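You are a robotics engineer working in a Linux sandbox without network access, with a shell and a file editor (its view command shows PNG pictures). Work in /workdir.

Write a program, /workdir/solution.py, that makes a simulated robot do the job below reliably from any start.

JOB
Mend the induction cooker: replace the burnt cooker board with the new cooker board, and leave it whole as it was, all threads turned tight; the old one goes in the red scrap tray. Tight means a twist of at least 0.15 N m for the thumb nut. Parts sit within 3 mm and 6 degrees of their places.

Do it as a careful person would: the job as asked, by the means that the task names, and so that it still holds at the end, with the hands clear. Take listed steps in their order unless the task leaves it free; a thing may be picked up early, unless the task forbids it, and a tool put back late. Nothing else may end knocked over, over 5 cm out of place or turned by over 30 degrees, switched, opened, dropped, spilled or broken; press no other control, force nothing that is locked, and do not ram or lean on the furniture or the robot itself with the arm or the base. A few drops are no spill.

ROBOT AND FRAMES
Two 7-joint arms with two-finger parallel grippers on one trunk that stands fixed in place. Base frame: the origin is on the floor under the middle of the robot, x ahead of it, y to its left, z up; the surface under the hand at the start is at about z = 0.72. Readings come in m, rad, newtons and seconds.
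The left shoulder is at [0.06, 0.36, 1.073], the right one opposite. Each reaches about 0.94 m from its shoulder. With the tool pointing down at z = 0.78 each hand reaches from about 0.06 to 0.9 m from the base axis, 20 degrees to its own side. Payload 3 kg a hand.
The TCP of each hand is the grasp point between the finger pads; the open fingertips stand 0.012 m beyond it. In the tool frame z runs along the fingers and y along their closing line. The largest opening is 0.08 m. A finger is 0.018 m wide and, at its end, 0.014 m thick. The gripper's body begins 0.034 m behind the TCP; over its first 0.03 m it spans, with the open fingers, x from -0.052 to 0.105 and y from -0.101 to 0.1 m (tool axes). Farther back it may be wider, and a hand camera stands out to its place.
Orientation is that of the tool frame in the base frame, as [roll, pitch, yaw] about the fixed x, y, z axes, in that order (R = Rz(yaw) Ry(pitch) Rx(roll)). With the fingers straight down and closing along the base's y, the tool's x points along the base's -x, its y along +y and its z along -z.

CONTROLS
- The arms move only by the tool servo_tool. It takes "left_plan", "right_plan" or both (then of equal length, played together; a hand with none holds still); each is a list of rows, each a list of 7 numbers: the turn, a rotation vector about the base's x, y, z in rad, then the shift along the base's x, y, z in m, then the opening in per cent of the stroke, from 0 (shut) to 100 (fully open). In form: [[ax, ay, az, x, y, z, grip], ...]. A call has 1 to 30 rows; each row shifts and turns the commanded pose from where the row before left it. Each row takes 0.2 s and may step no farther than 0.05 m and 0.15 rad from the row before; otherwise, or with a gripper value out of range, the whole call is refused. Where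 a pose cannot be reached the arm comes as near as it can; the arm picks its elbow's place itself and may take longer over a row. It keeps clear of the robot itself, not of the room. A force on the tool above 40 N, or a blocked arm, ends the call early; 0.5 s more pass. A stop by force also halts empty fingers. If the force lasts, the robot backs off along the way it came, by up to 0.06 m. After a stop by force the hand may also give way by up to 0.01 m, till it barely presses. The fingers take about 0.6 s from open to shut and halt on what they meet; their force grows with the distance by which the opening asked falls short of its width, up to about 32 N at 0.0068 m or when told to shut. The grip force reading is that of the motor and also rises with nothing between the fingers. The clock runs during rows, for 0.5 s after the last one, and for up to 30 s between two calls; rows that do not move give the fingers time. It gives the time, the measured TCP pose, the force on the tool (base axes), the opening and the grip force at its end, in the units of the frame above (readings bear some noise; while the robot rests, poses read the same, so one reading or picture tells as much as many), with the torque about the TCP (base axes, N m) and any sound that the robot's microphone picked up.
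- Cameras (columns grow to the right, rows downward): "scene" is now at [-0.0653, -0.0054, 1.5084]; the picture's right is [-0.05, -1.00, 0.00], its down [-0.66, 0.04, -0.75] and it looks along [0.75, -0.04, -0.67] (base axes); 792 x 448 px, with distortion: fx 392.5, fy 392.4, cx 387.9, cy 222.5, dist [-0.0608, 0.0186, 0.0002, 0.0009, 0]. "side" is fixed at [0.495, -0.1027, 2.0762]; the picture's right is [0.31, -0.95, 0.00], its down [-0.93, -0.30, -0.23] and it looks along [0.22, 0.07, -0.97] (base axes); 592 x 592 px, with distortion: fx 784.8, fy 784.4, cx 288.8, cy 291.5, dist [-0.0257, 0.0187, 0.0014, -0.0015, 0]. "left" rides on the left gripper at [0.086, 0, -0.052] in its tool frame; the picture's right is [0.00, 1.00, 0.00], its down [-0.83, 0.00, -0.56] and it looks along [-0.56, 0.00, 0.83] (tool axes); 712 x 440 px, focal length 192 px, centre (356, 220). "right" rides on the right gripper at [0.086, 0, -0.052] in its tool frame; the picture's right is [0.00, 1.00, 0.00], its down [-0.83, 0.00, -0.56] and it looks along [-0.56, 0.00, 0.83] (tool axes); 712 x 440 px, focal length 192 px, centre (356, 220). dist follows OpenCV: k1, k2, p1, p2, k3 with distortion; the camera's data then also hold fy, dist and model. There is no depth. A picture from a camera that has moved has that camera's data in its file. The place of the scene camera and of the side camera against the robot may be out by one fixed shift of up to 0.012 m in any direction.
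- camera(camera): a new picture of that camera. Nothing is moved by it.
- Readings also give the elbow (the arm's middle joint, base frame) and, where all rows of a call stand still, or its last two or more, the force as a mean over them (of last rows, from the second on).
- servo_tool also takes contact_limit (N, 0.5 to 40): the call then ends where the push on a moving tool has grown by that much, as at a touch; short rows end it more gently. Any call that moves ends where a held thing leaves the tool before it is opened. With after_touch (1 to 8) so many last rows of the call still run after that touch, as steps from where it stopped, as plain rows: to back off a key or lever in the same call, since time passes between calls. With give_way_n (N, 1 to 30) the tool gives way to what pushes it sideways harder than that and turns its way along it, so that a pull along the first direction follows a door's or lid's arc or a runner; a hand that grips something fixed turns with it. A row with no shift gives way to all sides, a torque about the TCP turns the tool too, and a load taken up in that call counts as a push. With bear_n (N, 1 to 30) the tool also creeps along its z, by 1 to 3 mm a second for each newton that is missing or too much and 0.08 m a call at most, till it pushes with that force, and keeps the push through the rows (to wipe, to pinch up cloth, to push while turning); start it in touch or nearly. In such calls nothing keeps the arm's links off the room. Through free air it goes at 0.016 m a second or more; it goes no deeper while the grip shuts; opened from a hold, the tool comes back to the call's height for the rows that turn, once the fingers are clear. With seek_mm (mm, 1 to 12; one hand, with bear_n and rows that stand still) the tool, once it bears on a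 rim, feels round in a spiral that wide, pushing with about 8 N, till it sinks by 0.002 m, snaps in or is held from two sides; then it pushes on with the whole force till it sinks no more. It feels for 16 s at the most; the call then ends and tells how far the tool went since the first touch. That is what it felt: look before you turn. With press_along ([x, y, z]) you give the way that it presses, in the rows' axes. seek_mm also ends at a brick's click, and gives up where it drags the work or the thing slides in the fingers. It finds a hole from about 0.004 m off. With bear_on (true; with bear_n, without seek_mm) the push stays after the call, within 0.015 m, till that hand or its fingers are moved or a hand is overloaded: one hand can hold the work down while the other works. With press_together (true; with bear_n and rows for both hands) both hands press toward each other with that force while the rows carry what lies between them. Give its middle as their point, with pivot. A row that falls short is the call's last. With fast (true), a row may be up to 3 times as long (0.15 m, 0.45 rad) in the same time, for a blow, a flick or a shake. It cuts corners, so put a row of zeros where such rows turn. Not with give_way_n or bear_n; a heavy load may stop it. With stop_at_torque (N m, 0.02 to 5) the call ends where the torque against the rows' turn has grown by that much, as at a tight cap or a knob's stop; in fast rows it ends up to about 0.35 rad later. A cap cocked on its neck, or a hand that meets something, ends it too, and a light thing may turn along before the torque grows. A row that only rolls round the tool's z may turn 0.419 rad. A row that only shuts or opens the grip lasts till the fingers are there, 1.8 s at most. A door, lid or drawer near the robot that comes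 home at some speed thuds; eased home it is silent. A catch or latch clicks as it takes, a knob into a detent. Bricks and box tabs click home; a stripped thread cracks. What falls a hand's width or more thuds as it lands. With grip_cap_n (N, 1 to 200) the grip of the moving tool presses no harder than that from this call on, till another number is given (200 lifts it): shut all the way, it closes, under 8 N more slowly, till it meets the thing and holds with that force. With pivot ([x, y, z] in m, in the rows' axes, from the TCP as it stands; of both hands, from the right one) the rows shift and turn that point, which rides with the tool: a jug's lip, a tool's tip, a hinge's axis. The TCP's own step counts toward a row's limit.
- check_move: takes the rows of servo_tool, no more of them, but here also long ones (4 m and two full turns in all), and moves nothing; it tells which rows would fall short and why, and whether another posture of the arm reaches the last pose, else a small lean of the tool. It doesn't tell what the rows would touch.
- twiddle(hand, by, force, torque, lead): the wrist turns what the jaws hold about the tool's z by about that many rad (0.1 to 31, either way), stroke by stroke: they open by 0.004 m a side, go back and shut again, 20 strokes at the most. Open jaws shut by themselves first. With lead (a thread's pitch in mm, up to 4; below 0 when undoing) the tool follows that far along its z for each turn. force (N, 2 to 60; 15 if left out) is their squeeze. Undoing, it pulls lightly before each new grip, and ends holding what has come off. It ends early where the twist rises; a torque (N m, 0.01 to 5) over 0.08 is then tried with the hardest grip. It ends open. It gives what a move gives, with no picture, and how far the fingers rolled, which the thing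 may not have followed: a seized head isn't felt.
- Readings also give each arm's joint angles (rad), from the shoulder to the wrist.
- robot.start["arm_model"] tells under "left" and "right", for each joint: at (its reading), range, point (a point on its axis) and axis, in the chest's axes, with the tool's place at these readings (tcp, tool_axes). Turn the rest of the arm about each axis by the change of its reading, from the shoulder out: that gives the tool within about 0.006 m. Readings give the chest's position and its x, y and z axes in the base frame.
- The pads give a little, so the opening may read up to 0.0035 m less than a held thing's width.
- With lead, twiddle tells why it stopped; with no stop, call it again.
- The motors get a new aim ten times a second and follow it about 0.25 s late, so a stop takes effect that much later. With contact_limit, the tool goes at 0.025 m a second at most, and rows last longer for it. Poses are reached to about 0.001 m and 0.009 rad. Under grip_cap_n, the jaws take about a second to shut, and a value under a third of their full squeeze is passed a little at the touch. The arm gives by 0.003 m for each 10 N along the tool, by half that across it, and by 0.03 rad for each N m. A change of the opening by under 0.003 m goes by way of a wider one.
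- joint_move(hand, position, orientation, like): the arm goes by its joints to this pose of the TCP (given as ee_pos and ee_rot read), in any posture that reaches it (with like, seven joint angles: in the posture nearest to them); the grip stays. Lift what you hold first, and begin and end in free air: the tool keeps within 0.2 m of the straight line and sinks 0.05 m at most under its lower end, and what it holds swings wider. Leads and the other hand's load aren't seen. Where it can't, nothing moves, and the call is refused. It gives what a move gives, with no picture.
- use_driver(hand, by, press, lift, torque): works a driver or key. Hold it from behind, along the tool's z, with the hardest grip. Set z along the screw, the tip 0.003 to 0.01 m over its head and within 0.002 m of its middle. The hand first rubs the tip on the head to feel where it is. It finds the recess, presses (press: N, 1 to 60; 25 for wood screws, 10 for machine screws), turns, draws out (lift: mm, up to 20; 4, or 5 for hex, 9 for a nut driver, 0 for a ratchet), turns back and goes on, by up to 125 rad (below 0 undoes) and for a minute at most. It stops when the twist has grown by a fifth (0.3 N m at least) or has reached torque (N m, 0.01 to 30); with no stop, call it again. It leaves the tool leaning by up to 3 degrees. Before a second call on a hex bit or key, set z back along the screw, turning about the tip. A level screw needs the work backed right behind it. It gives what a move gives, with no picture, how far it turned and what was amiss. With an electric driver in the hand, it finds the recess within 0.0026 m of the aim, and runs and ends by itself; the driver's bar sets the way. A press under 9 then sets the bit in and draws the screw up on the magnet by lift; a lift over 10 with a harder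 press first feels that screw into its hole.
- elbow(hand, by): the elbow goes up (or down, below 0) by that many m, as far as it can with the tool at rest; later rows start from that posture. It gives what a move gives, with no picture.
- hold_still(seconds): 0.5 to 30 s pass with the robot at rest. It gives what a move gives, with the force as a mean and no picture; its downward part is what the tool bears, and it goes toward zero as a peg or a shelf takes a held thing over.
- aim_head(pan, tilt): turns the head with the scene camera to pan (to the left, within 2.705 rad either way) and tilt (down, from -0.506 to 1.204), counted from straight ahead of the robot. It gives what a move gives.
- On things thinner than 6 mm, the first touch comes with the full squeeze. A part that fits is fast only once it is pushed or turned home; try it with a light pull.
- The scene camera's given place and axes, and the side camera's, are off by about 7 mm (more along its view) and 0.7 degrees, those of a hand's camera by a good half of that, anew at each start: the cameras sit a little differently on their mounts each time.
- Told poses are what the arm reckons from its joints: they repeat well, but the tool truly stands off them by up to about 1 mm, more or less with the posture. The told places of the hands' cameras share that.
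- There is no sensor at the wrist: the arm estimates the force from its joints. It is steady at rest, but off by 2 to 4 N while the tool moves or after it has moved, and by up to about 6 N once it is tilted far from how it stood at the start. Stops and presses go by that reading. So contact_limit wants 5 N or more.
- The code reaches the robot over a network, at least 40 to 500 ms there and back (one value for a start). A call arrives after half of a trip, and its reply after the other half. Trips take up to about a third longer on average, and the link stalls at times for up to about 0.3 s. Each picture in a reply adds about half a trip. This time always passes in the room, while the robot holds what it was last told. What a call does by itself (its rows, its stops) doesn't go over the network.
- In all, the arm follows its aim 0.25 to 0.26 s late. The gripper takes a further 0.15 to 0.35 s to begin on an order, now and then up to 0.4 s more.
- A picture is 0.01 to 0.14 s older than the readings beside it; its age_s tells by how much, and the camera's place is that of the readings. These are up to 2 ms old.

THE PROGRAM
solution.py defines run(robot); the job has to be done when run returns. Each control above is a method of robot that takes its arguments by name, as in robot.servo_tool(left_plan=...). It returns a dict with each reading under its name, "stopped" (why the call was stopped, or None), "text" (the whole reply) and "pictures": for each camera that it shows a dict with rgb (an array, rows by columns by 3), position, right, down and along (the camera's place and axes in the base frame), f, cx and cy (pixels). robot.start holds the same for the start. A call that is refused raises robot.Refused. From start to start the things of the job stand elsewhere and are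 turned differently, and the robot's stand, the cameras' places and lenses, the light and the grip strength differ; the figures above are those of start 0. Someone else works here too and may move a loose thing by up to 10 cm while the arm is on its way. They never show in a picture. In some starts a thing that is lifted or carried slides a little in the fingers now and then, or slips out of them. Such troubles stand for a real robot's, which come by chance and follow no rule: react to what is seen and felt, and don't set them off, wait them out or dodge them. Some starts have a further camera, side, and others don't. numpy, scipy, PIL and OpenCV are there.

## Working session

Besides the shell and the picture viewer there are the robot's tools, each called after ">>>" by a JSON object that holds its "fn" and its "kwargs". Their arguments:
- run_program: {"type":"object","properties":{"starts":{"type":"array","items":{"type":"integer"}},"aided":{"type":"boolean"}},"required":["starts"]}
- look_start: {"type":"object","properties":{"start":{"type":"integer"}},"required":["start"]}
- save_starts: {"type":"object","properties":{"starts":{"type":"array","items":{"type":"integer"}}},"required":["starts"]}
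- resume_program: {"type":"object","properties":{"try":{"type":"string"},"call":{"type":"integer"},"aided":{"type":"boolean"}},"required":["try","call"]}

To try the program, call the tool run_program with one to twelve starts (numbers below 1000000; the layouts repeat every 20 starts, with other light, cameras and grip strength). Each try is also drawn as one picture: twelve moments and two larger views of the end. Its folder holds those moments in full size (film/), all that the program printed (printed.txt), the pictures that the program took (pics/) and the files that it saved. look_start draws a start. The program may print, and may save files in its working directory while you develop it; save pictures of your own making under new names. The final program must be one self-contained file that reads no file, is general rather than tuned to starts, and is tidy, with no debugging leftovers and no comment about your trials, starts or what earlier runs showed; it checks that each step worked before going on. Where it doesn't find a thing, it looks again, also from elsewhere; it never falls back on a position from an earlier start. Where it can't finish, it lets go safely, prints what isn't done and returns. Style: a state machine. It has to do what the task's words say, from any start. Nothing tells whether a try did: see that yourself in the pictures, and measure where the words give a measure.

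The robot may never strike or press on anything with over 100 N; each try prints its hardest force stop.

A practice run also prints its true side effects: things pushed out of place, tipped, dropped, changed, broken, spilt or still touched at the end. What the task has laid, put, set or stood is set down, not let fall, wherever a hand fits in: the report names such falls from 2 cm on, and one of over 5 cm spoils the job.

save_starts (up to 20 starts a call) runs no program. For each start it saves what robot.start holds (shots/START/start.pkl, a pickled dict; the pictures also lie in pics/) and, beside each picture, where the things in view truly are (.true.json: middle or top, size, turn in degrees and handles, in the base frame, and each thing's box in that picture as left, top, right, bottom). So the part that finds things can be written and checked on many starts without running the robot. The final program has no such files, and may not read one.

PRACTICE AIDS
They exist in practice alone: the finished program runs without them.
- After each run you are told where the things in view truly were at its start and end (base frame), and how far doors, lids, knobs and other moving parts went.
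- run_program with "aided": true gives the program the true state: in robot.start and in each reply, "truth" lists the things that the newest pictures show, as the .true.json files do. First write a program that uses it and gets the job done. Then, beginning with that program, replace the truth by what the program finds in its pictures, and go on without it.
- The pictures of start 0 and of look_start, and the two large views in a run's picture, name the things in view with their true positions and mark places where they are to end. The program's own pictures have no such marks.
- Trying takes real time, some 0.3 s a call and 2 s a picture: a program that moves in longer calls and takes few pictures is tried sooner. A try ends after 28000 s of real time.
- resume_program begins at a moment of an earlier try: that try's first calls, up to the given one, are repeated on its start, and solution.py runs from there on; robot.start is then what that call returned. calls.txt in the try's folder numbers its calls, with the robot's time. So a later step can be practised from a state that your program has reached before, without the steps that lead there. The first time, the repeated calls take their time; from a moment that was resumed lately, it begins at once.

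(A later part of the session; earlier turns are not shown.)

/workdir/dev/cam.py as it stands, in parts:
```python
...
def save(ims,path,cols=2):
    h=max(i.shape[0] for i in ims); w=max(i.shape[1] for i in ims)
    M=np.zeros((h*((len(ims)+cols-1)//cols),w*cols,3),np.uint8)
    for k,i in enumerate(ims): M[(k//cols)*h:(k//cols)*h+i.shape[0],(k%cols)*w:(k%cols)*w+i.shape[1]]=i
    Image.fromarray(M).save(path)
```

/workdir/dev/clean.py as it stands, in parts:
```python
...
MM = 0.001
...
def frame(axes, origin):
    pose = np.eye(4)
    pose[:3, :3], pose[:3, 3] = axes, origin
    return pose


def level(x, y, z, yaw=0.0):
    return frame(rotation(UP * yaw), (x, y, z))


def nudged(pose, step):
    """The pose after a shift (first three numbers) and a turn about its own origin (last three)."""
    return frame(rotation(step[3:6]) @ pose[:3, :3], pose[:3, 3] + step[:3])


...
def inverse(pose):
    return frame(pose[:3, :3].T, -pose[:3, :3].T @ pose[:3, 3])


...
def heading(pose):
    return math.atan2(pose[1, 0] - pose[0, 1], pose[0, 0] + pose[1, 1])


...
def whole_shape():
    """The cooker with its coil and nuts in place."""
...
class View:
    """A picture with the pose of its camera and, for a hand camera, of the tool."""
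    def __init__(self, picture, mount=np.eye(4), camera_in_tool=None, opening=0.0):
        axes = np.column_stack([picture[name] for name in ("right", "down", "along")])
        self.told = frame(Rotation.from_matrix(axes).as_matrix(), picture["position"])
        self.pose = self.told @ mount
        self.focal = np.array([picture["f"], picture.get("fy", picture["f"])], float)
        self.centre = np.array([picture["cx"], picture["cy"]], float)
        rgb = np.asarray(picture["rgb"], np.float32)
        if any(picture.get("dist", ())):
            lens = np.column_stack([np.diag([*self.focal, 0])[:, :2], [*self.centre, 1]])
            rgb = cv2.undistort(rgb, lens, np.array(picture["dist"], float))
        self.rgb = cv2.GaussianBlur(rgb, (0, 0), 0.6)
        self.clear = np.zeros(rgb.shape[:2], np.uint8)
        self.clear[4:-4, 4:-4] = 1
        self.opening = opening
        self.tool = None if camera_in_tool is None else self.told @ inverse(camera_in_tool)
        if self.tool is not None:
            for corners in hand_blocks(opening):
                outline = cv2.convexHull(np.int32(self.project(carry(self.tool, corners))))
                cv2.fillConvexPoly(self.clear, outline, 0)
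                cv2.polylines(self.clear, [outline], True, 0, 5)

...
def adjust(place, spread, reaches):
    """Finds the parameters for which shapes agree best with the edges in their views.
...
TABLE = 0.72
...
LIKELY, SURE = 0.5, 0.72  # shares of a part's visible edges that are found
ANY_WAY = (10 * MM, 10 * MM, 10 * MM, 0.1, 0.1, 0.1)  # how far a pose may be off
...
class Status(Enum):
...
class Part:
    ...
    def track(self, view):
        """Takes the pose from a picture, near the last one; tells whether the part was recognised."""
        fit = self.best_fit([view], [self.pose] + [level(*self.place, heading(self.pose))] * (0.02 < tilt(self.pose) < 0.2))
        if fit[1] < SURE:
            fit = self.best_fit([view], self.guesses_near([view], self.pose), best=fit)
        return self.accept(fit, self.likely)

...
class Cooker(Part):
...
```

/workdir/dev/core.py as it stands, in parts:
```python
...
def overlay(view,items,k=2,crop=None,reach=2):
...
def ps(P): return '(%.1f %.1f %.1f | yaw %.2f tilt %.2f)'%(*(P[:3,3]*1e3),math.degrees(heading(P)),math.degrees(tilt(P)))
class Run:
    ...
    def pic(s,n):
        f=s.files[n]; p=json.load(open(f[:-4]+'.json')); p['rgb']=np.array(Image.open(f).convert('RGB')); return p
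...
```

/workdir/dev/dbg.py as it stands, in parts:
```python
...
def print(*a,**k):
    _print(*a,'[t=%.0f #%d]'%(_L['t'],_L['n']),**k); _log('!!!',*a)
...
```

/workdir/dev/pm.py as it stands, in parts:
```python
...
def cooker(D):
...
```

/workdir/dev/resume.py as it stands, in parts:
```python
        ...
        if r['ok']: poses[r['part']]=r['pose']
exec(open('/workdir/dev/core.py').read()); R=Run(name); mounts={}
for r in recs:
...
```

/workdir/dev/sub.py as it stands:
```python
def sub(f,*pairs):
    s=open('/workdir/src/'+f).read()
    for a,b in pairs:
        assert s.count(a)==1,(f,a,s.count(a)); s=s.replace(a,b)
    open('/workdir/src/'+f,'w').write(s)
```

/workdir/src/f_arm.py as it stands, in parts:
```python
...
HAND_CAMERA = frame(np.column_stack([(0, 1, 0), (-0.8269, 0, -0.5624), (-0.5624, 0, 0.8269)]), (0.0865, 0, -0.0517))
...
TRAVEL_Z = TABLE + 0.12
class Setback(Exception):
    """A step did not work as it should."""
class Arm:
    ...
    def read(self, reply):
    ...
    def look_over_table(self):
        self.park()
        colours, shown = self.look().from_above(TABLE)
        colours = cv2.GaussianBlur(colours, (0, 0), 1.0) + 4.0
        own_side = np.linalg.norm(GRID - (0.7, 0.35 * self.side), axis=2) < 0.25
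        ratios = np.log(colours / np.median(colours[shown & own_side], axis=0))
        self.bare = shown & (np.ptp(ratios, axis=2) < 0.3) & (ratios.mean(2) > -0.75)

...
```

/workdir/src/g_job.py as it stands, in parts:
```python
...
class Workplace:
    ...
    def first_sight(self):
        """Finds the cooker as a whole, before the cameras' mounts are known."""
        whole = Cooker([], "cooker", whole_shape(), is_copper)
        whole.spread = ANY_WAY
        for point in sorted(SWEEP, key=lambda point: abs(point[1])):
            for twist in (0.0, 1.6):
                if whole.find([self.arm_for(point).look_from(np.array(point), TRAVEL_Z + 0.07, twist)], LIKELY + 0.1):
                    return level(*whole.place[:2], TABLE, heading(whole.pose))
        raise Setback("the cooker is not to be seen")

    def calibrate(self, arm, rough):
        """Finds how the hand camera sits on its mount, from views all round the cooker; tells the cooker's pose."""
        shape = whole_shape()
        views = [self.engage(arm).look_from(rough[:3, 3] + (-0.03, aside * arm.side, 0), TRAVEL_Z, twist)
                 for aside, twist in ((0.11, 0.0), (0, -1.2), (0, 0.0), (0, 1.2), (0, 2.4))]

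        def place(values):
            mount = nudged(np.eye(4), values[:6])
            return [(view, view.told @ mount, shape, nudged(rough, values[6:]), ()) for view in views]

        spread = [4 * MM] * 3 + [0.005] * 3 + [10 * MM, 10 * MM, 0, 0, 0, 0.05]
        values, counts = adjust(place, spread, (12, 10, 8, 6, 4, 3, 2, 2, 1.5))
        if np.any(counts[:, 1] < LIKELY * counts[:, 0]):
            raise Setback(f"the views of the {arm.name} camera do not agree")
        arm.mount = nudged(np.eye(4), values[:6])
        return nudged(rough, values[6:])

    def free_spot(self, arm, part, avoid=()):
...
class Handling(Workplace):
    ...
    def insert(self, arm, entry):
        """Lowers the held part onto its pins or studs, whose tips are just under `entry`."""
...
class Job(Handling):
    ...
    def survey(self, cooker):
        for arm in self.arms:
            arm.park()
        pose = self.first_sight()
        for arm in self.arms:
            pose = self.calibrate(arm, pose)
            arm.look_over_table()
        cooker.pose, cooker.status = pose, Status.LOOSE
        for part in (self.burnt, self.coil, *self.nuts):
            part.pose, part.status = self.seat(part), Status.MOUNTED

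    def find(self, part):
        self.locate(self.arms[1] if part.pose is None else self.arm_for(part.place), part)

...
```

```bash
cd /workdir && cat > /tmp/t.py <<'E'
exec(open('dev/core.py').read())
R=Run('021_start41'); ns=[n for n in sorted(R.files) if 4<n<=15]; print(ns)
rec=R.recs[0]; P=rec['pose']; rough=level(*P[:2,3],TABLE,heading(P))
views=[View(R.pic(n),np.eye(4),HAND_CAMERA,0.08) for n in ns]; shape=whole_shape()
def cal(rough,reaches,views=views):
    def place(values):
        mount=nudged(np.eye(4),values[:6]); return [(v,v.told@mount,shape,nudged(rough,values[6:]),()) for v in views]
    values,counts=adjust(place,[4*MM]*3+[0.005]*3+[10*MM,10*MM,0,0,0,0.05],reaches)
    print((values*1e3).round(1),(counts[:,1]/counts[:,0]).round(2),ps(nudged(rough,values[6:]))); return nudged(rough,values[6:])
p=cal(rough,(12,10,8,6,4,3,2,2,1.5))
ims=[overlay(v,[(shape,p)],1) for v in views]
cal(rough,(16,16,12,12,10,10,8,8,6,4,3,2,2,1.5))
cal(level(.745,.01,.72),(12,10,8,6,4,3,2,2,1.5))
for v in views:
    v.pose=v.told; w=Cooker([],'c',shape,is_copper); w.spread=ANY_WAY; w.pose=rough; print(w.track(v),ps(w.pose))
Image.fromarray(np.vstack([np.hstack(ims[:2]),np.hstack(ims[2:4])])).save('pics/t.png')
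E
python /tmp/t.py; grep -h mount runs/0{15,21}_start*/dbg.txt | cut -d' ' -f4- | head -48 | tr '\n' ';'
```

```text
[6, 8, 10, 13, 15]
[ -2.7   2.2  -7.7   1.8   1.8  14.5  -2.   -3.1   0.    0.    0.  -14.1] [0.57 0.14 0.85 0.3  0.16] (754.8 2.3 720.0 | yaw -0.53 tilt 0.00)
[  7.8  -2.2 -10.5   2.2   5.6   4.8 -12.    4.2   0.    0.    0.   -3.3] [0.82 0.87 0.86 0.7  0.61] (744.8 9.6 720.0 | yaw 0.09 tilt 0.00)
[  7.8  -2.2 -10.5   2.2   5.6   4.7  -0.2  -0.4   0.    0.    0.    1.5] [0.82 0.87 0.86 0.7  0.61] (744.8 9.6 720.0 | yaw 0.09 tilt 0.00)
True (755.6 3.7 712.3 | yaw 0.15 tilt 0.43)
True (745.3 -2.3 712.8 | yaw 0.20 tilt 0.45)
True (756.4 5.7 712.9 | yaw 0.06 tilt 0.42)
True (752.7 18.2 712.8 | yaw 0.15 tilt 0.35)
False (756.8 5.4 720.0 | yaw 0.28 tilt 0.00)
#14   mount [ 1.3  2.6 -1.9] [-3.7 -3.1  7.1];#26   mount [ 2.2 -5.5  0.6] [-6.4  6.3 -5.3];   . l 15 [735.0, 87.5, 780.4] F [0.0, 1.4, -0.7] Tz 0.1 w 0.0209 stopped in row 11 (left hand): the torque grew by the amount asked; the commanded pose is now the measured one;   . r 15 [591.0, 8.4, 781.2] F [0.4, 2.9, -0.5] Tz 0.49 w 0.0212 stopped in row 5 (right hand): the torque grew by the amount asked; the commanded pose is now the measured one;  . r 12 [590.8, 8.9, 780.7] F [-1.1, 2.4, -1.7] Tz 0.15 w 0.0209 stopped in row 5 (right hand): the torque grew by the amount asked; the commanded pose is now the measured one;  . r 15 [735.8, -69.9, 780.9] F [0.0, 1.8, -0.9] Tz 0.37 w 0.0209 stopped in row 11 (right hand): the torque grew by the amount asked; the commanded pose is now the measured one;#14   mount [ 0.9  0.8 10.7] [-6.3 -2.   2. ];#26   mount [-1.2  2.4 -6.5] [ 2.4  1.3 10.4];   . l 15 [734.0, 89.8, 780.6] F [-0.5, -0.4, -0.5] Tz -0.04 w 0.0209 stopped in row 10 (left hand): the torque grew by the amount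 asked; the commanded pose is now the measured one;   . r 15 [588.2, 8.7, 781.1] F [-2.0, -5.3, 4.1] Tz -0.01 w 0.0214 stopped in row 10 (right hand): the torque grew by the amount asked; the commanded pose is now the measured one;  . r 12 [733.0, -69.1, 779.9] F [0.8, 1.0, 0.6] Tz 0.01 w 0.0209 stopped in row 9 (right hand): the torque grew by the amount asked; the commanded pose is now the measured one;#14   mount [-4.1  3.2  3.7] [ 0.9  2.8 -4.7];#26   mount [ 0.1 -3.1  5.8] [1.2 0.9 1.5];   . l 15 [735.5, 88.5, 780.5] F [0.4, 0.0, 0.8] Tz 0.05 w 0.0207 stopped in row 10 (left hand): the torque grew by the amount asked; the commanded pose is now the measured one;  . r 15 [590.8, 8.4, 779.8] F [0.3, 0.9, -0.1] Tz -0.01 w 0.0207 stopped in row 12 (right hand): the torque grew by the amount asked; the commanded pose is now the measured one;  . r 12 [736.8, -69.1, 780.1] F [-1.4, 0.9, 0.4] Tz -0.13 w 0.0207 stopped in row 10 (right hand): the torque grew by the amount asked; the commanded pose is now the measured one;#14   mount [-1.2  2.7 -6.3] [-3.5  2.9 -1.7];#26   mount [ 0.9 -1.9 -5.3] [0.3 3.  3.5];   . l 15 [735.0, 88.9, 781.3] F [3.4, -1.4, 1.1] Tz 0.17 w 0.0209 stopped in row 10 (left hand): the torque grew by the amount asked; the commanded pose is now the measured one;   . l 12 [733.6, 89.8, 781.2] F [0.1, -1.4, 0.1] Tz 0.13 w 0.0209 stopped in row 3 (left hand): the torque grew by the amount asked; the commanded pose is now the measured one;   . r 15 [588.9, 9.4, 780.2] F [1.4, 1.0, -0.3] Tz 0.11 w 0.0209 stopped in row 12 (right hand): the torque grew by the amount asked; the commanded pose is now the measured one;  . r 12 [734.7, -68.6, 781.3] F [-1.0, 4.7, 0.8] Tz -0.03 w 0.0211 stopped in row 8 (right hand): the torque grew by the amount asked; the commanded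 pose is now the measured one;#14   mount [-1.2 -4.4 -2.9] [-0.9  5.2 -1.8];#26   mount [-0.6 -1.5  0.4] [ 3.2 -0.1 -4.2];   . r 15 [689.6, -12.4, 780.7] F [2.2, 1.8, 1.2] Tz -0.04 w 0.0206 stopped in row 11 (right hand): the torque grew by the amount asked; the commanded pose is now the measured one;   . r 15 [544.1, -88.3, 781.4] F [0.5, -0.1, 1.0] Tz -0.15 w 0.0206 stopped in row 10 (right hand): the torque grew by the amount asked; the commanded pose is now the measured one;  . r 12 [689.0, -171.0, 780.6] F [0.3, -3.3, 0.2] Tz -0.08 w 0.0213 stopped in row 8 (right hand): the torque grew by the amount asked; the commanded pose is now the measured one;#14   mount [-2.  -0.7 -1.8] [ 1.4 -2.7 -5.5];#26   mount [3.4 0.5 2.1] [0.3 2.3 3.2];   . l 15 [735.8, 87.7, 781.2] F [1.0, -0.5, 0.0] Tz 0.03 w 0.0206 stopped in row 11 (left hand): the torque grew by the amount asked; the commanded pose is now the measured one;   . r 15 [589.0, 9.9, 780.2] F [-1.1, 1.1, 0.6] Tz -0.14 w 0.0206 stopped in row 11 (right hand): the torque grew by the amount asked; the commanded pose is now the measured one;  . r 12 [732.8, -70.1, 779.9] F [-1.5, 0.6, 1.7] Tz -0.09 w 0.0213 stopped in row 9 (right hand): the torque grew by the amount asked; the commanded pose is now the measured one;#14   mount [-3.3 -2.4 -5.3] [ 0.2 -4.3 -1.9];#26   mount [-2.   3.9 -3.1] [ -0.7   5.4 -14.4];#14   mount [ 1.  -2.6 -2.4] [-0.8  7.1 -0.1];#26   mount [-4.7  1.5  3.5] [3.8 3.8 1.7];   . l 15 [736.8, 86.4, 779.2] F [0.7, -0.8, -0.3] Tz -0.11 w 0.0208 stopped in row 11 (left hand): the torque grew by the amount asked; the commanded pose is now the measured one;   . r 15 [591.6, 8.6, 780.3] F [1.2, -0.3, -1.2] Tz -0.25 w 0.0205 stopped in row 10 (right hand): the torque grew by the amount asked; the commanded pose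 is now the measured one;  . r 12 [736.8, -71.1, 780.3] F [1.2, 0.7, 0.7] Tz -0.04 w 0.0205 stopped in row 9 (right hand): the torque grew by the amount asked; the commanded pose is now the measured one;#14   mount [-1.   0.5 -1.7] [-4.8  2.7 -1.4];#26   mount [ 1.6 -6.3 -1. ] [-1.8  1.1  4.6];   . l 15 [734.6, 86.7, 785.7] F [-1.4, 1.4, 0.5] Tz 0.24 w 0.0207 stopped in row 3 (left hand): the torque grew by the amount asked; the commanded pose is now the measured one;   . l 15 [733.9, 87.7, 782.2] F [0.3, -0.1, 0.9] Tz 0.21 w 0.0211 stopped in row 5 (left hand): the torque grew by the amount asked; the commanded pose is now the measured one;   . l 15 [733.2, 88.7, 781.3] F [-2.0, 1.1, 0.1] Tz 0.22 w 0.0213 stopped in row 11 (left hand): the torque grew by the amount asked; the commanded pose is now the measured one;   . l 12 [732.9, 87.7, 779.5] F [0.2, 1.0, -0.3] Tz 0.08 w 0.0207 stopped in row 9 (left hand): the torque grew by the amount asked; the commanded pose is now the measured one;   . r 15 [587.0, 9.2, 780.0] F [-0.7, 0.7, 0.0] Tz 0.0 w 0.0207 stopped in row 11 (right hand): the torque grew by the amount asked; the commanded pose is now the measured one;  . r 15 [731.7, -69.1, 780.2] F [1.9, -0.4, 1.5] Tz -0.04 w 0.0207 stopped in row 10 (right hand): the torque grew by the amount asked; the commanded pose is now the measured one;#14   mount [0.3 2.4 6.4] [ 7.3  3.3 -2.5];
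```

View /workdir/pics/t.png

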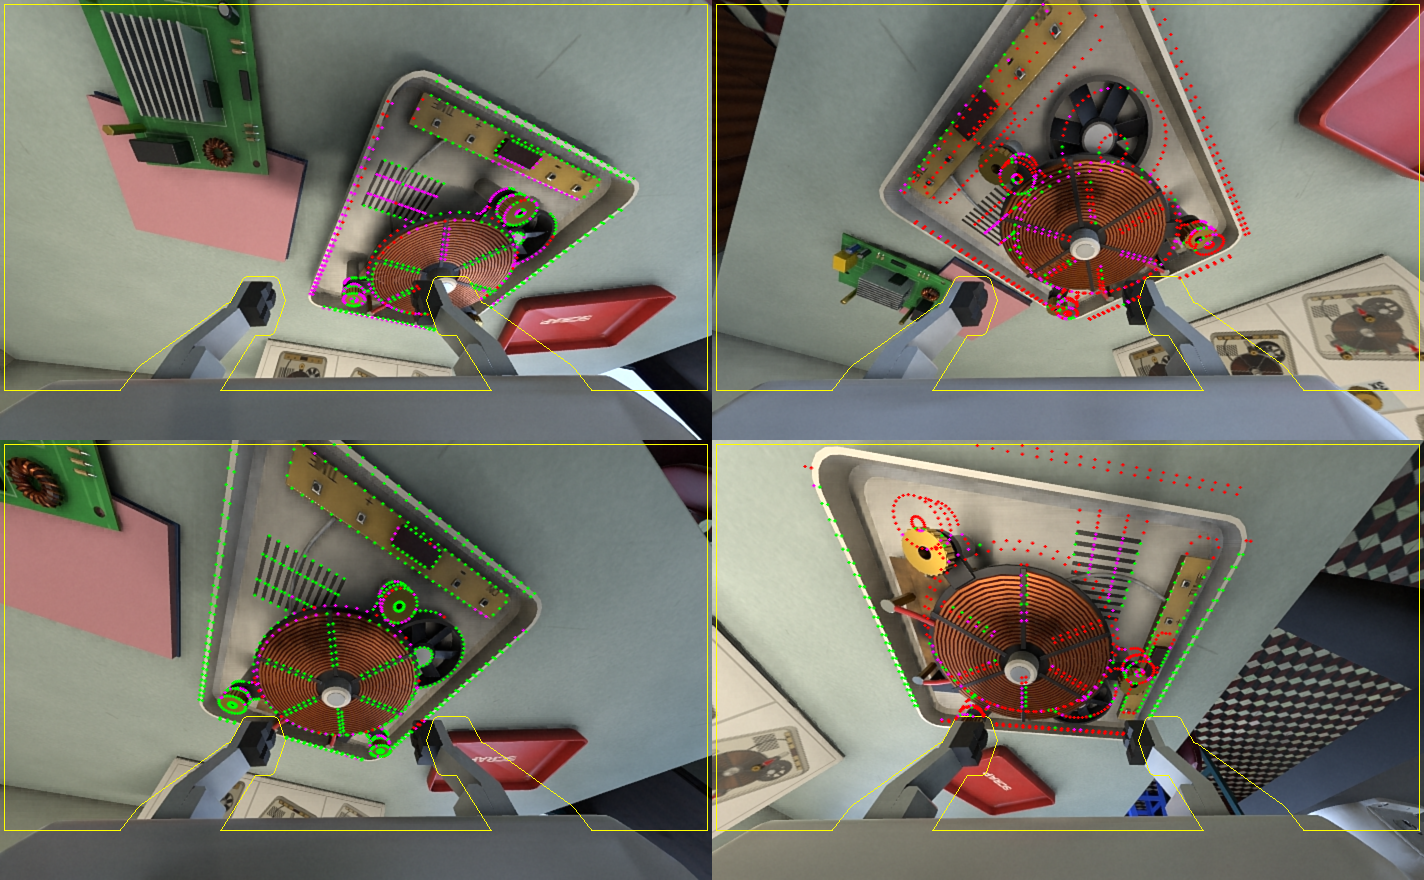

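```bash
cd /workdir && cat > /tmp/e.py <<'E'
import sys; sys.path.insert(0,'dev')
from sub import sub
sub('g_job.py',
('''                    return level(*whole.place[:2], TABLE, heading(whole.pose))
''','''                    return whole
'''),
('''    def calibrate(self, arm, rough):
        """Finds how the hand camera sits on its mount, from views all round the cooker; tells the cooker's pose."""
        shape = whole_shape()
        views = [self.engage(arm).look_from(rough[:3, 3] + (-0.03, aside * arm.side, 0), TRAVEL_Z, twist)
                 for aside, twist in ((0.11, 0.0), (0, -1.2), (0, 0.0), (0, 1.2), (0, 2.4))]

        def place(values):
            mount = nudged(np.eye(4), values[:6])
            return [(view, view.told @ mount, shape, nudged(rough, values[6:]), ()) for view in views]

        spread = [4 * MM] * 3 + [0.005] * 3 + [10 * MM, 10 * MM, 0, 0, 0, 0.05]
        values, counts = adjust(place, spread, (12, 10, 8, 6, 4, 3, 2, 2, 1.5))
        if np.any(counts[:, 1] < LIKELY * counts[:, 0]):
            raise Setback(f"the views of the {arm.name} camera do not agree")
        arm.mount = nudged(np.eye(4), values[:6])
        return nudged(rough, values[6:])
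''','''    def calibrate(self, arm, whole):
        """Finds how the hand camera sits on its mount, and where the cooker is, from views all round it."""
        views = [self.engage(arm).look_from(whole.place + (-0.03, aside * arm.side, 0), TRAVEL_Z, twist)
                 for aside, twist in ((0.11, 0.0), (0, -1.2), (0, 0.0), (0, 1.2), (0, 2.4))]
        rough = level(*whole.place[:2], TABLE, heading(whole.pose))
        system, offsets = [np.eye(5) * 0.1], [np.zeros(5)]
        for view in views:  # a shifted camera sees the cooker wander as the wrist turns
            if whole.track(view) or whole.find([view], LIKELY):
                system.append(np.hstack([-view.told[:3, :3], np.eye(3, 2)]))
                offsets.append(whole.place - rough[:3, 3])
        shifts = np.linalg.lstsq(np.vstack(system), np.concatenate(offsets), rcond=None)[0]
        mount, rough = level(*shifts[:3]) @ arm.mount, level(*shifts[3:], 0) @ rough

        def place(values):
            return [(view, view.told @ nudged(mount, values[:6]), whole.shape, nudged(rough, values[6:]), ()) for view in views]

        spread = [4 * MM] * 3 + [0.005] * 3 + [10 * MM, 10 * MM, 0, 0, 0, 0.05]
        values, counts = adjust(place, spread, (12, 10, 8, 6, 4, 3, 2, 2, 1.5))
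        if np.sum(counts[:, 1] < LIKELY * counts[:, 0]) > 1:
            raise Setback(f"the views of the {arm.name} camera do not agree")
        arm.mount, whole.pose = nudged(mount, values[:6]), nudged(rough, values[6:])
'''),
('''        pose = self.first_sight()
        for arm in self.arms:
            pose = self.calibrate(arm, pose)
            arm.look_over_table()
        cooker.pose, cooker.status = pose, Status.LOOSE
''','''        whole = self.first_sight()
        for arm in self.arms:
            self.calibrate(arm, whole)
            arm.look_over_table()
        cooker.pose, cooker.status = whole.pose, Status.LOOSE
'''))
E
python /tmp/e.py && cat > dev/caltest.py <<'E'
exec(open('/workdir/dev/core.py').read())
import time
rng=np.random.default_rng(int(sys.argv[1]))
class A:
    side=1; name='x'
    def __init__(s,pics,err): s.pics=list(pics); s.mount=np.eye(4); s.err=err
    def look_from(s,*a):
        p=dict(s.pics.pop(0)); T=frame(np.column_stack([p['right'],p['down'],p['along']]),p['position'])@s.err
        p['right'],p['down'],p['along'],p['position']=T[:3].T
        return View(p,s.mount,HAND_CAMERA,0.08)
class W(Workplace):
    def __init__(s): pass
    def engage(s,a): return a
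for name in sys.argv[2:]:
    R=Run(name); ns=sorted(R.files); n0=R.recs[0]['n']
    rs=[n for n in ns if n>n0 and 'right' in R.files[n][-9:]][:5]
    out=[]
    for k in range(3):
        a=A([R.pic(n) for n in [n0]+rs],np.eye(4))
        if k:
            d=rng.normal(size=3); want=nudged(np.eye(4),np.r_[d/np.linalg.norm(d)*0.017,rng.normal(size=3)*0.009]); a.err=M0@inverse(want)
        w=Cooker([],'c',whole_shape(),is_copper); w.spread=ANY_WAY; t=time.time()
        try:
            assert w.find([a.look_from()],0.6); W().calibrate(a,w); M=a.err@a.mount
            if not k: M0=M; P0=w.pose; out.append('%s %s'%((M[:3,3]*1e3).round(1),ps(w.pose)))
            else: out.append('d %.2f %.2f'%(np.linalg.norm((M-M0)[:3,3])*1e3,np.linalg.norm((w.pose-P0)[:3,3])*1e3))
        except (Setback,AssertionError) as e: out.append('FAIL '+repr(e))
    print(name,*out,'%.1fs'%(time.time()-t),flush=True)
E
(python dev/caltest.py 1 $(cd runs; ls -d 021_start*) > /tmp/a.txt 2>&1 &  python dev/caltest.py 2 $(cd runs; ls -d 015_start*) > /tmp/b.txt 2>&1; wait); cat /tmp/a.txt /tmp/b.txt
```

```text
021_start40 [ 1.3 -2.7  4.5] (745.4 10.3 720.0 | yaw -0.04 tilt 0.00) d 0.04 0.00 d 0.04 0.00 24.5s
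021_start41 [  7.8  -2.3 -10.5] (744.8 9.6 720.0 | yaw 0.08 tilt 0.00) d 0.06 0.03 d 0.06 0.01 6.8s
021_start42 [-0.2 -0.2 -3.7] (745.5 10.4 720.0 | yaw -0.05 tilt 0.00) d 0.03 0.00 d 0.12 0.01 24.5s
021_start43 [0.2 0.6 2.2] (745.5 9.0 720.0 | yaw 0.03 tilt 0.00) d 0.04 0.00 d 0.03 0.01 19.6s
021_start44 [-0.6 -1.9  5.1] (746.3 10.1 720.0 | yaw 0.06 tilt 0.00) d 0.05 0.01 d 0.04 0.01 4.1s
021_start45 [-4.1  3.1 -4.6] (744.5 10.4 720.0 | yaw 0.05 tilt 0.00) FAIL AssertionError() FAIL AssertionError() 10.6s
021_start47 [-0.7 -3.8  0.4] (745.7 -90.7 720.0 | yaw -0.58 tilt 0.00) d 0.01 0.02 d 0.07 0.01 3.4s
021_start52 [-2.5 -2.8 -4.3] (745.8 11.3 720.0 | yaw 0.02 tilt 0.00) d 0.04 0.00 d 0.06 0.02 25.8s
021_start53 [-2.7  0.1  4. ] (744.5 9.8 720.0 | yaw 0.07 tilt 0.00) d 0.02 0.01 d 0.02 0.01 4.9s
021_start55 [-1.4 -0.5  1.6] (745.5 8.7 720.0 | yaw -0.04 tilt 0.00) d 0.04 0.01 d 0.01 0.01 5.0s
021_start58 [-3.  -2.1 -1.4] (744.4 10.5 720.0 | yaw -0.13 tilt 0.00) d 0.06 0.01 d 0.05 0.01 5.3s
021_start59 [ 1.2 -0.6  1.1] (745.6 10.2 720.0 | yaw -0.05 tilt 0.00) d 0.01 0.01 d 0.10 0.00 25.7s
015_start20 [ 1.3  2.6 -1.9] (745.0 9.4 720.0 | yaw -0.09 tilt 0.00) d 0.08 0.01 d 0.05 0.01 16.1s
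015_start21 [ 0.8  0.8 10.8] (744.4 9.3 720.0 | yaw -0.13 tilt 0.00) d 0.06 0.03 d 0.05 0.01 4.0s
015_start23 [-4.1  3.3  3.7] (746.0 11.1 720.0 | yaw 0.16 tilt 0.00) d 0.08 0.00 d 0.02 0.00 6.7s
015_start26 [-1.2  2.7 -6.3] (745.5 9.1 720.0 | yaw 0.00 tilt 0.00) FAIL AssertionError() d 0.07 0.01 24.8s
015_start27 [-1.2 -4.4 -2.9] (746.3 -89.6 720.0 | yaw -0.10 tilt 0.00) d 0.05 0.01 d 0.02 0.00 7.0s
015_start28 [-2.  -0.7 -1.8] (743.1 11.5 720.0 | yaw 0.01 tilt 0.00) d 0.04 0.01 d 0.07 0.00 5.3s
015_start29 [-3.3 -2.4 -5.3] (743.7 10.7 720.0 | yaw -0.14 tilt 0.00) d 0.06 0.02 FAIL AssertionError() 5.1s
015_start30 [ 1.  -2.6 -2.4] (745.6 9.1 720.0 | yaw -0.06 tilt 0.00) d 0.02 0.01 d 0.04 0.00 4.8s
015_start31 [-1.   0.5 -1.7] (743.9 10.1 720.0 | yaw -0.06 tilt 0.00) d 0.06 0.01 d 0.10 0.00 5.3s
015_start36 [0.3 2.4 6.4] (746.7 10.0 720.0 | yaw -0.04 tilt 0.00) d 0.06 0.01 d 0.03 0.00 4.9s
015_start37 [-2.   3.8  6.8] (746.1 9.7 720.0 | yaw -0.10 tilt 0.00) d 0.03 0.01 d 0.02 0.01 5.3s
015_start39 [ 1.5  1.7 -3.5] (745.4 10.1 720.0 | yaw 0.14 tilt 0.00) d 0.06 0.01 d 0.05 0.01 18.4s
```

```bash
cd /workdir && cat runs/021_start43/printed.txt | cut -c1-200 | head -40; grep -n '=====\|!!!' runs/021_start43/dbg.txt | cut -c1-150 | head -50
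```

```text
DROP coil 15 23 #233
While trying to lift out the coil: practice drop [t=476 #234]
While trying to put the burnt board in the tray: the hand met something on its way down [t=510 #255]
DROP burnt board 7 16 #277
While trying to put the burnt board in the tray: practice drop [t=551 #278]
While trying to put the burnt board in the tray: the burnt board lies where the fingers cannot get at it [t=646 #293]
While trying to put the burnt board in the tray: the burnt board lies where the fingers cannot get at it [t=888 #317]
While trying to put the burnt board in the tray: the burnt board lies where the fingers cannot get at it [t=1009 #330]
While trying to put the burnt board in the tray: the burnt board lies where the fingers cannot get at it [t=1233 #352]
While trying to put the burnt board in the tray: the burnt board is not where it was [t=1352 #368]
While trying to put the burnt board in the tray: the burnt board lies where the fingers cannot get at it [t=1417 #383]
Not done: put the burnt board in the tray; put the new board in its seat; put the coil in its seat; set the left thumb nut on its thread; turn the left thumb nut tight; set the front thumb nut on its 
1:   0.0 #0 ===== SURVEY cooker | LOS LOS LOS LOS LOS LOS LOS LOS drawn 0
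28:  52.2 #32 ===== FIND tray | LOO LOS LOS MOU MOU MOU MOU MOU drawn 0
32:  54.6 #34 ===== FIND new board | LOO LOO LOS MOU MOU MOU MOU MOU drawn 0
38:  60.4 #38 ===== DRAW_NEAR cooker | LOO LOO LOO MOU MOU MOU MOU MOU drawn 0
53:  95.9 #49 ===== UNSCREW right thumb nut | LOO LOO LOO MOU MOU MOU MOU MOU drawn 70
147: 215.4 #106 ===== UNSCREW front thumb nut | LOO LOO LOO MOU MOU LOO MOU MOU drawn 70
241: 333.7 #163 ===== UNSCREW left thumb nut | LOO LOO LOO MOU MOU LOO LOO MOU drawn 70
337: 453.5 #222 ===== LIFT_OUT coil | LOO LOO LOO MOU MOU LOO LOO LOO drawn 70
359: 470.6 #233 !!! DROP coil 15 23
361: 475.6 #234 !!! While trying to lift out the coil: practice drop
370: 478.4 #236 ===== FIND coil | LOO LOO LOO MOU LOS LOO LOO LOO drawn 70
374: 479.8 #238 ===== SCRAP burnt board | LOO LOO LOO MOU LOO LOO LOO LOO drawn 70
400: 510.4 #255 !!! While trying to put the burnt board in the tray: the hand met something on its way down
427: 531.0 #266 ===== SCRAP burnt board | LOO LOO LOO LOO LOO LOO LOO LOO drawn 70
444: 547.4 #277 !!! DROP burnt board 7 16
446: 550.9 #278 !!! While trying to put the burnt board in the tray: practice drop
455: 553.5 #280 ===== FIND burnt board | LOO LOO LOO LOS LOO LOO LOO LOO drawn 70
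463: 564.6 #285 ===== SCRAP burnt board | LOO LOO LOO STR LOO LOO LOO LOO drawn 70
477: 646.4 #293 !!! While trying to put the burnt board in the tray: the burnt board lies where the fingers cannot get at it
484: 646.4 #293 ===== FIND burnt board | LOO LOO LOO LOS LOO LOO LOO LOO drawn 70
491: 689.8 #298 ===== SCRAP burnt board | LOO LOO LOO LOO LOO LOO LOO LOO drawn 70
516: 888.1 #317 !!! While trying to put the burnt board in the tray: the burnt board lies where the fingers cannot get at it
523: 888.1 #317 ===== FIND burnt board | LOO LOO LOO LOS LOO LOO LOO LOO drawn 70
531: 964.6 #323 ===== SCRAP burnt board | LOO LOO LOO LOO LOO LOO LOO LOO drawn 70
545:1009.4 #330 !!! While trying to put the burnt board in the tray: the burnt board lies where the fingers cannot get at it
552:1009.4 #330 ===== FIND burnt board | LOO LOO LOO LOS LOO LOO LOO LOO drawn 70
562:1098.5 #338 ===== SCRAP burnt board | LOO LOO LOO STR LOO LOO LOO LOO drawn 70
582:1233.3 #352 !!! While trying to put the burnt board in the tray: the burnt board lies where the fingers cannot get at it
589:1233.3 #352 ===== FIND burnt board | LOO LOO LOO LOS LOO LOO LOO LOO drawn 70
596:1241.4 #356 ===== SCRAP burnt board | LOO LOO LOO STR LOO LOO LOO LOO drawn 70
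615:1351.7 #368 !!! While trying to put the burnt board in the tray: the burnt board is not where it was
624:1355.2 #370 ===== FIND burnt board | LOO LOO LOO LOS LOO LOO LOO LOO drawn 70
632:1370.9 #376 ===== SCRAP burnt board | LOO LOO LOO LOO LOO LOO LOO LOO drawn 70
646:1416.6 #383 !!! While trying to put the burnt board in the tray: the burnt board lies where the fingers cannot get at it
653:1416.6 #383 ===== FIND burnt board | LOO LOO LOO LOS LOO LOO LOO LOO drawn 70
666:1485.9 #394 ===== PUT_BACK cooker | LOO LOO LOO LOO LOO LOO LOO LOO drawn 70
680:1537.0 #404 ===== None | LOO LOO LOO LOO LOO LOO LOO LOO drawn -1
688:1541.3 #405 !!! Not done: put the burnt board in the tray; put the new board in its seat; put the coil in its seat; set the left thumb nut on its 
```

```bash
cd /workdir && sed -n '370,530p' runs/021_start43/dbg.txt | cut -c1-150 | grep -v 'let_go'
```

```text
 478.4 #236 ===== FIND coil | LOO LOO LOO MOU LOS LOO LOO LOO drawn 70
 478.4 #236 > locate left coil
 479.8 #237    . l 1 [654.7, 392.9, 840.2] F [-2.6, 0.5, 2.0] Tz -0.12 w 0.0794
 479.8 #238   see coil True (656.6 360.6 735.5 y0.1 t8.8) 0.76/0.72 [238] true(656 361 718 y0 t9)
 479.8 #238 ===== SCRAP burnt board | LOO LOO LOO MOU LOO LOO LOO LOO drawn 70
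 479.8 #238 > locate left tray
 485.0 #239    . l 4 [777.3, 311.6, 839.6] F [0.0, -0.2, 2.6] Tz 0.04 w 0.0794
 485.0 #240   see tray True (778.5 311.3 719.7 y-173.6 t0.1) 0.97/0.50 [240] true(779 312 720 y6 t0)
 485.0 #240 > locate left burnt board
 487.7 #241    . l 8 [743.6, 8.7, 840.3] F [0.5, 0.5, 2.1] Tz -0.03 w 0.0794
 487.7 #242   see burnt board True (743.5 7.8 729.8 y-0.3 t0.6) 0.72/0.50 [242] true(744 8 730 y0 t0)
 487.7 #242   see cooker True (673.0 8.6 719.9 y-0.3 t0.0) 0.89/0.50 [242] true(674 9 720 y0 t0)
 487.7 #242 > grip_for left burnt board
 487.7 #242 < grip_for (743.6 7.8 749.8 y45.3 t179.4) 0.0400 0.0540
 487.7 #242 > pick left burnt board
 491.4 #243    . l 12 [744.3, 8.0, 776.4] F [-0.9, -1.4, 1.9] Tz 0.04 w 0.0535
 491.4 #244   see burnt board True (743.6 8.4 730.7 y-0.3 t0.1) 0.66/0.50 [244] true(744 8 730 y0 t0)
 492.8 #245    . l 1 [744.2, 7.9, 773.3] F [-0.6, -0.8, 1.9] Tz 0.12 w 0.0535
 495.1 #246    . l 8 [743.6, 8.5, 750.9] F [-0.7, -0.1, 2.3] Tz 0.12 w 0.0535
 496.9 #247    . l 1 [743.5, 8.5, 750.7] F [-0.6, -0.8, 2.9] Tz 0.13 w 0.0396
 499.2 #248    . l 8 [743.7, 8.7, 766.1] F [-0.1, -2.0, 0.1] Tz -0.09 w 0.0396
 499.2 #249   see burnt board True (743.6 9.3 746.8 y-0.4 t0.2) 0.53/0.50 [249] true(743 9 745 y0 t0)
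 503.9 #250    . l 17 [778.8, 309.8, 802.7] F [-1.8, 0.0, -0.5] Tz 0.05 w 0.0396
 503.9 #251   see burnt board True (778.1 309.9 783.2 y6.0 t0.0) 0.55/0.50 [251] true(779 310 782 y6 t0)
 503.9 #251   see tray True (778.5 311.4 719.8 y-173.6 t0.1) 0.75/0.50 [251] true(779 312 720 y6 t0)
 503.9 #251 > set_down left
 505.5 #252    . l 2 [779.0, 310.1, 804.0] F [-0.8, -1.0, -0.1] Tz 0.02 w 0.0396
 505.5 #253   see burnt board True (778.6 310.9 783.9 y6.3 t0.0) 0.53/0.50 [253] true(779 310 783 y7 t0)
 506.9 #254    . l 1 [779.0, 310.1, 803.5] F [-0.6, -0.9, -0.1] Tz 0.03 w 0.0396
 510.4 #255    . l 18 [778.7, 310.2, 769.8] F [-0.6, -0.8, 4.1] Tz 0.07 w 0.0396 stopped in row 14 (left hand): the force on the tool changed by as mu
 510.4 #255 !!! While trying to put the burnt board in the tray: the hand met something on its way down
 511.3 #256    . l 1 [778.7, 310.1, 769.8] F [-0.8, -1.0, 4.2] Tz 0.05 w 0.0396
 511.3 #256 > comes_free
 512.4 #257    . l 2 [778.2, 310.3, 772.3] F [-1.5, -0.8, 3.3] Tz 0.02 w 0.0396
 512.4 #257 < comes_free True
 512.4 #257 > lay_down left
 512.4 #257 > free_spot left burnt board
 512.4 #257 < free_spot [0.646 0.532]
 512.4 #257 > set_down left
 516.1 #258    . l 15 [646.8, 530.9, 802.2] F [-0.8, -0.7, 0.7] Tz 0.01 w 0.0396
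 516.1 #259   see burnt board True (646.4 530.9 782.4 y45.4 t0.0) 0.60/0.50 [259] true(647 531 781 y45 t0)
 517.6 #260    . l 1 [646.6, 531.9, 803.1] F [-0.7, -1.1, 1.4] Tz -0.07 w 0.0396
 522.2 #261    . l 20 [646.2, 532.0, 744.4] F [-0.2, 1.2, 1.8] Tz -0.04 w 0.0396
 522.2 #261 > rest_height left
 524.9 #262    . l 15 [646.6, 531.6, 740.5] F [-1.4, 1.0, -0.3] Tz 0.1 w 0.0396 stopped in row 10 (left hand): the force on the tool changed by as muc
 524.9 #262 < rest_height 0.0009
 526.2 #263    . l 1 [646.6, 531.7, 740.5] F [-1.7, 1.5, 0.3] Tz 0.03 w 0.0538
 527.9 #264    . l 5 [646.3, 532.0, 770.3] F [-0.9, 1.5, 0.9] Tz -0.15 w 0.0538
 527.9 #264 > locate left burnt board
 531.0 #265    . l 12 [646.2, 531.6, 840.7] F [-0.9, -0.2, 2.3] Tz -0.01 w 0.0797
 531.0 #266   see burnt board True (646.3 531.1 719.8 y45.2 t0.2) 0.72/0.50 [266] true(647 531 720 y45 t0)
 531.0 #266 ===== SCRAP burnt board | LOO LOO LOO LOO LOO LOO LOO LOO drawn 70
 531.0 #266 > locate left tray
 533.7 #267    . l 7 [778.2, 310.8, 839.9] F [-2.4, -0.7, 0.8] Tz 0.11 w 0.0797
 533.7 #268   see tray True (778.7 311.3 719.7 y-173.7 t0.1) 0.97/0.50 [268] true(779 312 720 y6 t0)
 533.7 #268 > locate left burnt board
 536.1 #269    . l 7 [646.3, 530.9, 840.5] F [-0.4, -1.8, 1.7] Tz 0.08 w 0.0797
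 536.1 #270   see burnt board True (646.3 531.0 719.5 y45.2 t0.3) 0.72/0.50 [270] true(647 531 720 y45 t0)
 536.1 #270 > grip_for left burnt board
 536.1 #270 < grip_for (646.4 530.9 739.5 y-45.1 t179.7) 0.0400 0.0540
 536.1 #270 > pick left burnt board
 539.8 #271    . l 12 [645.9, 531.0, 766.3] F [0.4, -0.9, 2.2] Tz -0.01 w 0.0538
 539.8 #272   see burnt board True (646.2 531.4 720.5 y45.3 t0.1) 0.74/0.50 [272] true(647 531 720 y45 t0)
 541.0 #273    . l 1 [646.6, 532.1, 763.2] F [-0.4, -1.0, 1.7] Tz 0.05 w 0.0538
 543.3 #274    . l 8 [646.7, 532.2, 741.5] F [0.4, -0.9, 1.8] Tz 0.2 w 0.0538
 545.1 #275    . l 1 [646.6, 531.1, 741.2] F [0.6, -0.9, 1.5] Tz 0.0 w 0.0396
 547.4 #276    . l 8 [646.4, 531.3, 756.4] F [0.3, 0.9, -0.8] Tz 0.0 w 0.0396
 547.4 #277   see burnt board True (645.3 532.0 736.1 y45.3 t0.0) 0.65/0.50 [277] true(646 532 735 y45 t0)
 547.4 #277 !!! DROP burnt board 7 16
 550.9 #278    . l 9 [706.3, 430.6, 804.0] F [-1.5, 0.0, 0.5] Tz -0.02 w 0.0516
 550.9 #278 !!! While trying to put the burnt board in the tray: practice drop
 552.0 #279    . l 1 [706.3, 430.7, 804.1] F [-1.8, -0.1, 0.4] Tz -0.06 w 0.0598
 553.5 #280    . l 4 [706.6, 431.0, 839.9] F [-1.5, 0.9, 0.4] Tz -0.02 w 0.0598
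 553.5 #280 ===== FIND burnt board | LOO LOO LOO LOS LOO LOO LOO LOO drawn 70
 553.5 #280 > locate left burnt board
 556.0 #281    . l 9 [706.5, 431.7, 840.0] F [-2.2, -0.7, 1.0] Tz 0.0 w 0.0797
 556.0 #282   see burnt board False (696.8 456.7 745.9 y46.4 t3.9) 0.29/0.72 [282] true(687 472 720 y28 t21)
 562.9 #283    . l 8 [706.7, 431.7, 839.8] F [-1.0, 0.3, 2.1] Tz 0.02 w 0.0797
 564.6 #284    . l 5 [706.8, 432.1, 840.2] F [-2.4, 0.0, 1.0] Tz 0.14 w 0.0797
 564.6 #285   see burnt board True (605.2 84.7 746.9 y4.8 t25.4) 0.58/0.50 [282, 285] true(687 472 720 y28 t21)
 564.6 #285   see cooker True (673.1 7.3 719.3 y-0.3 t0.0) 0.58/0.50 [285] true(674 9 720 y0 t0)
 564.6 #285 ===== SCRAP burnt board | LOO LOO LOO STR LOO LOO LOO LOO drawn 70
 564.6 #285 > locate left tray
 595.4 #286    . l 11 [779.1, 312.0, 839.7] F [-1.4, -0.5, 0.9] Tz 0.12 w 0.0797
 595.4 #287   see tray True (778.6 311.4 719.3 y-173.6 t0.1) 0.97/0.50 [287] true(779 312 720 y6 t0)
 595.4 #287 > locate left burnt board
 598.0 #288    . l 8 [605.8, 84.8, 840.3] F [-1.3, 0.2, 1.3] Tz 0.13 w 0.0797
 598.0 #289   see burnt board False (591.7 72.4 754.4 y-0.5 t22.9) 0.22/0.50 [289] true(687 472 720 y28 t21)
 598.0 #289   see burnt board False (610.8 49.3 717.7 y-90.4 t0.8) 0.34/0.72 [289] true(687 472 720 y28 t21)
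 611.4 #290    . l 12 [605.6, 83.5, 840.7] F [0.0, -0.7, 0.6] Tz 0.08 w 0.0797
 611.4 #291   see burnt board False (587.5 -6.4 722.6 y-8.3 t2.2) 0.25/0.50 [289, 291] true(687 472 720 y28 t21)
 646.4 #292    . l 20 [605.6, 84.1, 840.3] F [-1.5, -1.0, 0.6] Tz 0.05 w 0.0797
 646.4 #293   see burnt board True (1035.4 -152.6 739.3 y-10.1 t16.0) 0.75/0.50 [289, 291, 293] true(687 472 720 y28 t21)
 646.4 #293 > grip_for left burnt board
 646.4 #293 > pick left burnt board
 646.4 #293 !!! While trying to put the burnt board in the tray: the burnt board lies where the fingers cannot get at it
 646.4 #293 ===== FIND burnt board | LOO LOO LOO LOS LOO LOO LOO LOO drawn 70
 679.2 #294    . l 9 [520.1, 381.1, 960.4] F [-2.7, -1.1, 0.6] Tz 0.18 w 0.0797
 679.2 #294 > locate right burnt board
 681.9 #295    . r 10 [827.7, -197.2, 839.9] F [0.6, 1.4, 0.9] Tz 0.29 w 0.0799
 681.9 #296   see burnt board False (1121.4 -123.4 729.7 y-84.3 t11.8) 0.42/0.72 [296] true(687 472 720 y28 t21)
 689.8 #297    . r 12 [827.3, -196.8, 840.0] F [0.6, 1.5, 0.4] Tz 0.14 w 0.0799
 689.8 #298   see burnt board True (659.4 310.6 725.0 y169.1 t7.1) 0.62/0.50 [296, 298] true(687 472 720 y28 t21)
 689.8 #298 ===== SCRAP burnt board | LOO LOO LOO LOO LOO LOO LOO LOO drawn 70
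 723.6 #299    . r 13 [520.7, -379.8, 959.7] F [-1.2, 0.5, 0.5] Tz 0.29 w 0.0799
 723.6 #299 > locate left tray
 726.3 #300    . l 8 [778.3, 312.0, 839.2] F [-0.5, -0.3, 0.6] Tz 0.14 w 0.0797
 726.3 #301   see tray True (778.5 311.3 719.3 y-173.6 t0.1) 0.96/0.50 [301] true(779 312 720 y6 t0)
 726.3 #301 > locate left burnt board
 727.9 #302    . l 3 [659.3, 311.0, 838.8] F [-1.3, -1.5, 2.2] Tz -0.07 w 0.0797
 727.9 #303   see burnt board False (662.0 309.3 722.3 y170.3 t4.6) 0.12/0.50 [303] true(687 472 720 y28 t21)
 727.9 #303   see burnt board False (665.5 379.5 719.4 y148.2 t1.2) 0.42/0.72 [303] true(687 472 720 y28 t21)
 736.1 #304    . l 12 [659.5, 311.3, 840.0] F [-0.5, -0.6, 0.5] Tz 0.02 w 0.0797
 736.1 #305   see burnt board False (460.1 141.7 723.7 y3.8 t2.0) 0.37/0.50 [303, 305] true(687 472 720 y28 t21)
 768.8 #306    . l 20 [660.0, 311.7, 839.9] F [-1.3, 0.3, 2.6] Tz -0.07 w 0.0797
 768.8 #307   see burnt board False (690.4 345.7 717.0 y167.0 t32.8) 0.25/0.50 [303, 305, 307] true(687 472 720 y28 t21)
 801.6 #308    . l 9 [600.0, 300.7, 890.4] F [-1.2, -0.6, 0.4] Tz 0.04 w 0.0797
 801.6 #309   see burnt board False (577.0 -10.0 714.9 y-0.4 t6.3) 0.44/0.72 [309] true(687 472 720 y28 t21)
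 812.7 #310    . l 12 [599.9, 300.5, 890.4] F [-1.3, -0.3, 3.6] Tz 0.02 w 0.0797
 812.7 #311   see burnt board False (589.3 39.4 732.6 y0.2 t17.5) 0.35/0.50 [309, 311] true(687 472 720 y28 t21)
 847.7 #312    . l 20 [599.9, 300.6, 890.2] F [-1.3, -1.0, 2.9] Tz 0.06 w 0.0797
 847.7 #313   see burnt board False (666.8 358.1 718.8 y-4.5 t19.3) 0.27/0.50 [309, 311, 313] true(687 472 720 y28 t21)
 880.5 #314    . l 9 [759.7, 280.5, 890.0] F [-1.2, -2.5, 0.8] Tz 0.12 w 0.0797
 880.5 #315   see burnt board False (665.1 366.6 728.3 y-75.0 t1.4) 0.38/0.72 [315] true(687 472 720 y28 t21)
 888.1 #316    . l 12 [760.0, 280.2, 890.6] F [0.2, -1.1, 0.7] Tz 0.07 w 0.0797
 888.1 #317   see burnt board True (511.8 136.1 721.3 y14.4 t40.4) 0.68/0.50 [315, 317] true(687 472 720 y28 t21)
 888.1 #317 > grip_for left burnt board
 888.1 #317 > pick left burnt board
 888.1 #317 !!! While trying to put the burnt board in the tray: the burnt board lies where the fingers cannot get at it
 888.1 #317 ===== FIND burnt board | LOO LOO LOO LOS LOO LOO LOO LOO drawn 70
 888.1 #317 > locate left burnt board
 917.4 #318    . l 9 [511.7, 137.1, 839.7] F [-0.8, -1.6, 1.6] Tz 0.21 w 0.0797
 917.4 #319   see burnt board False (567.6 37.6 730.6 y4.9 t9.8) 0.38/0.72 [319] true(687 472 720 y28 t21)
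 929.6 #320    . l 12 [511.8, 136.7, 839.8] F [-2.6, -1.1, -1.5] Tz 0.11 w 0.0797
 929.6 #321   see burnt board False (608.8 47.7 709.9 y-92.9 t15.3) 0.40/0.50 [319, 321] true(687 472 720 y28 t21)
 964.6 #322    . l 20 [512.3, 136.9, 839.4] F [-1.5, -1.7, 1.5] Tz 0.06 w 0.0797
 964.6 #323   see burnt board True (723.3 511.2 739.6 y148.9 t32.8) 0.53/0.50 [319, 321, 323] true(687 472 720 y28 t21)
```

```bash
cd /workdir && cat > /tmp/t.py <<'E'
exec(open('dev/core.py').read())
R=Run('021_start43'); ns=sorted(R.files)
want=[238,257,262,287,295,300]
ims=[R.pic(min(ns,key=lambda n:abs(n-w)))['rgb'] for w in want]
Image.fromarray(np.vstack([np.hstack(ims[i:i+2]) for i in (0,2,4)])).save('pics/t.png')
E
python /tmp/t.py
```

```text
(no output)
```

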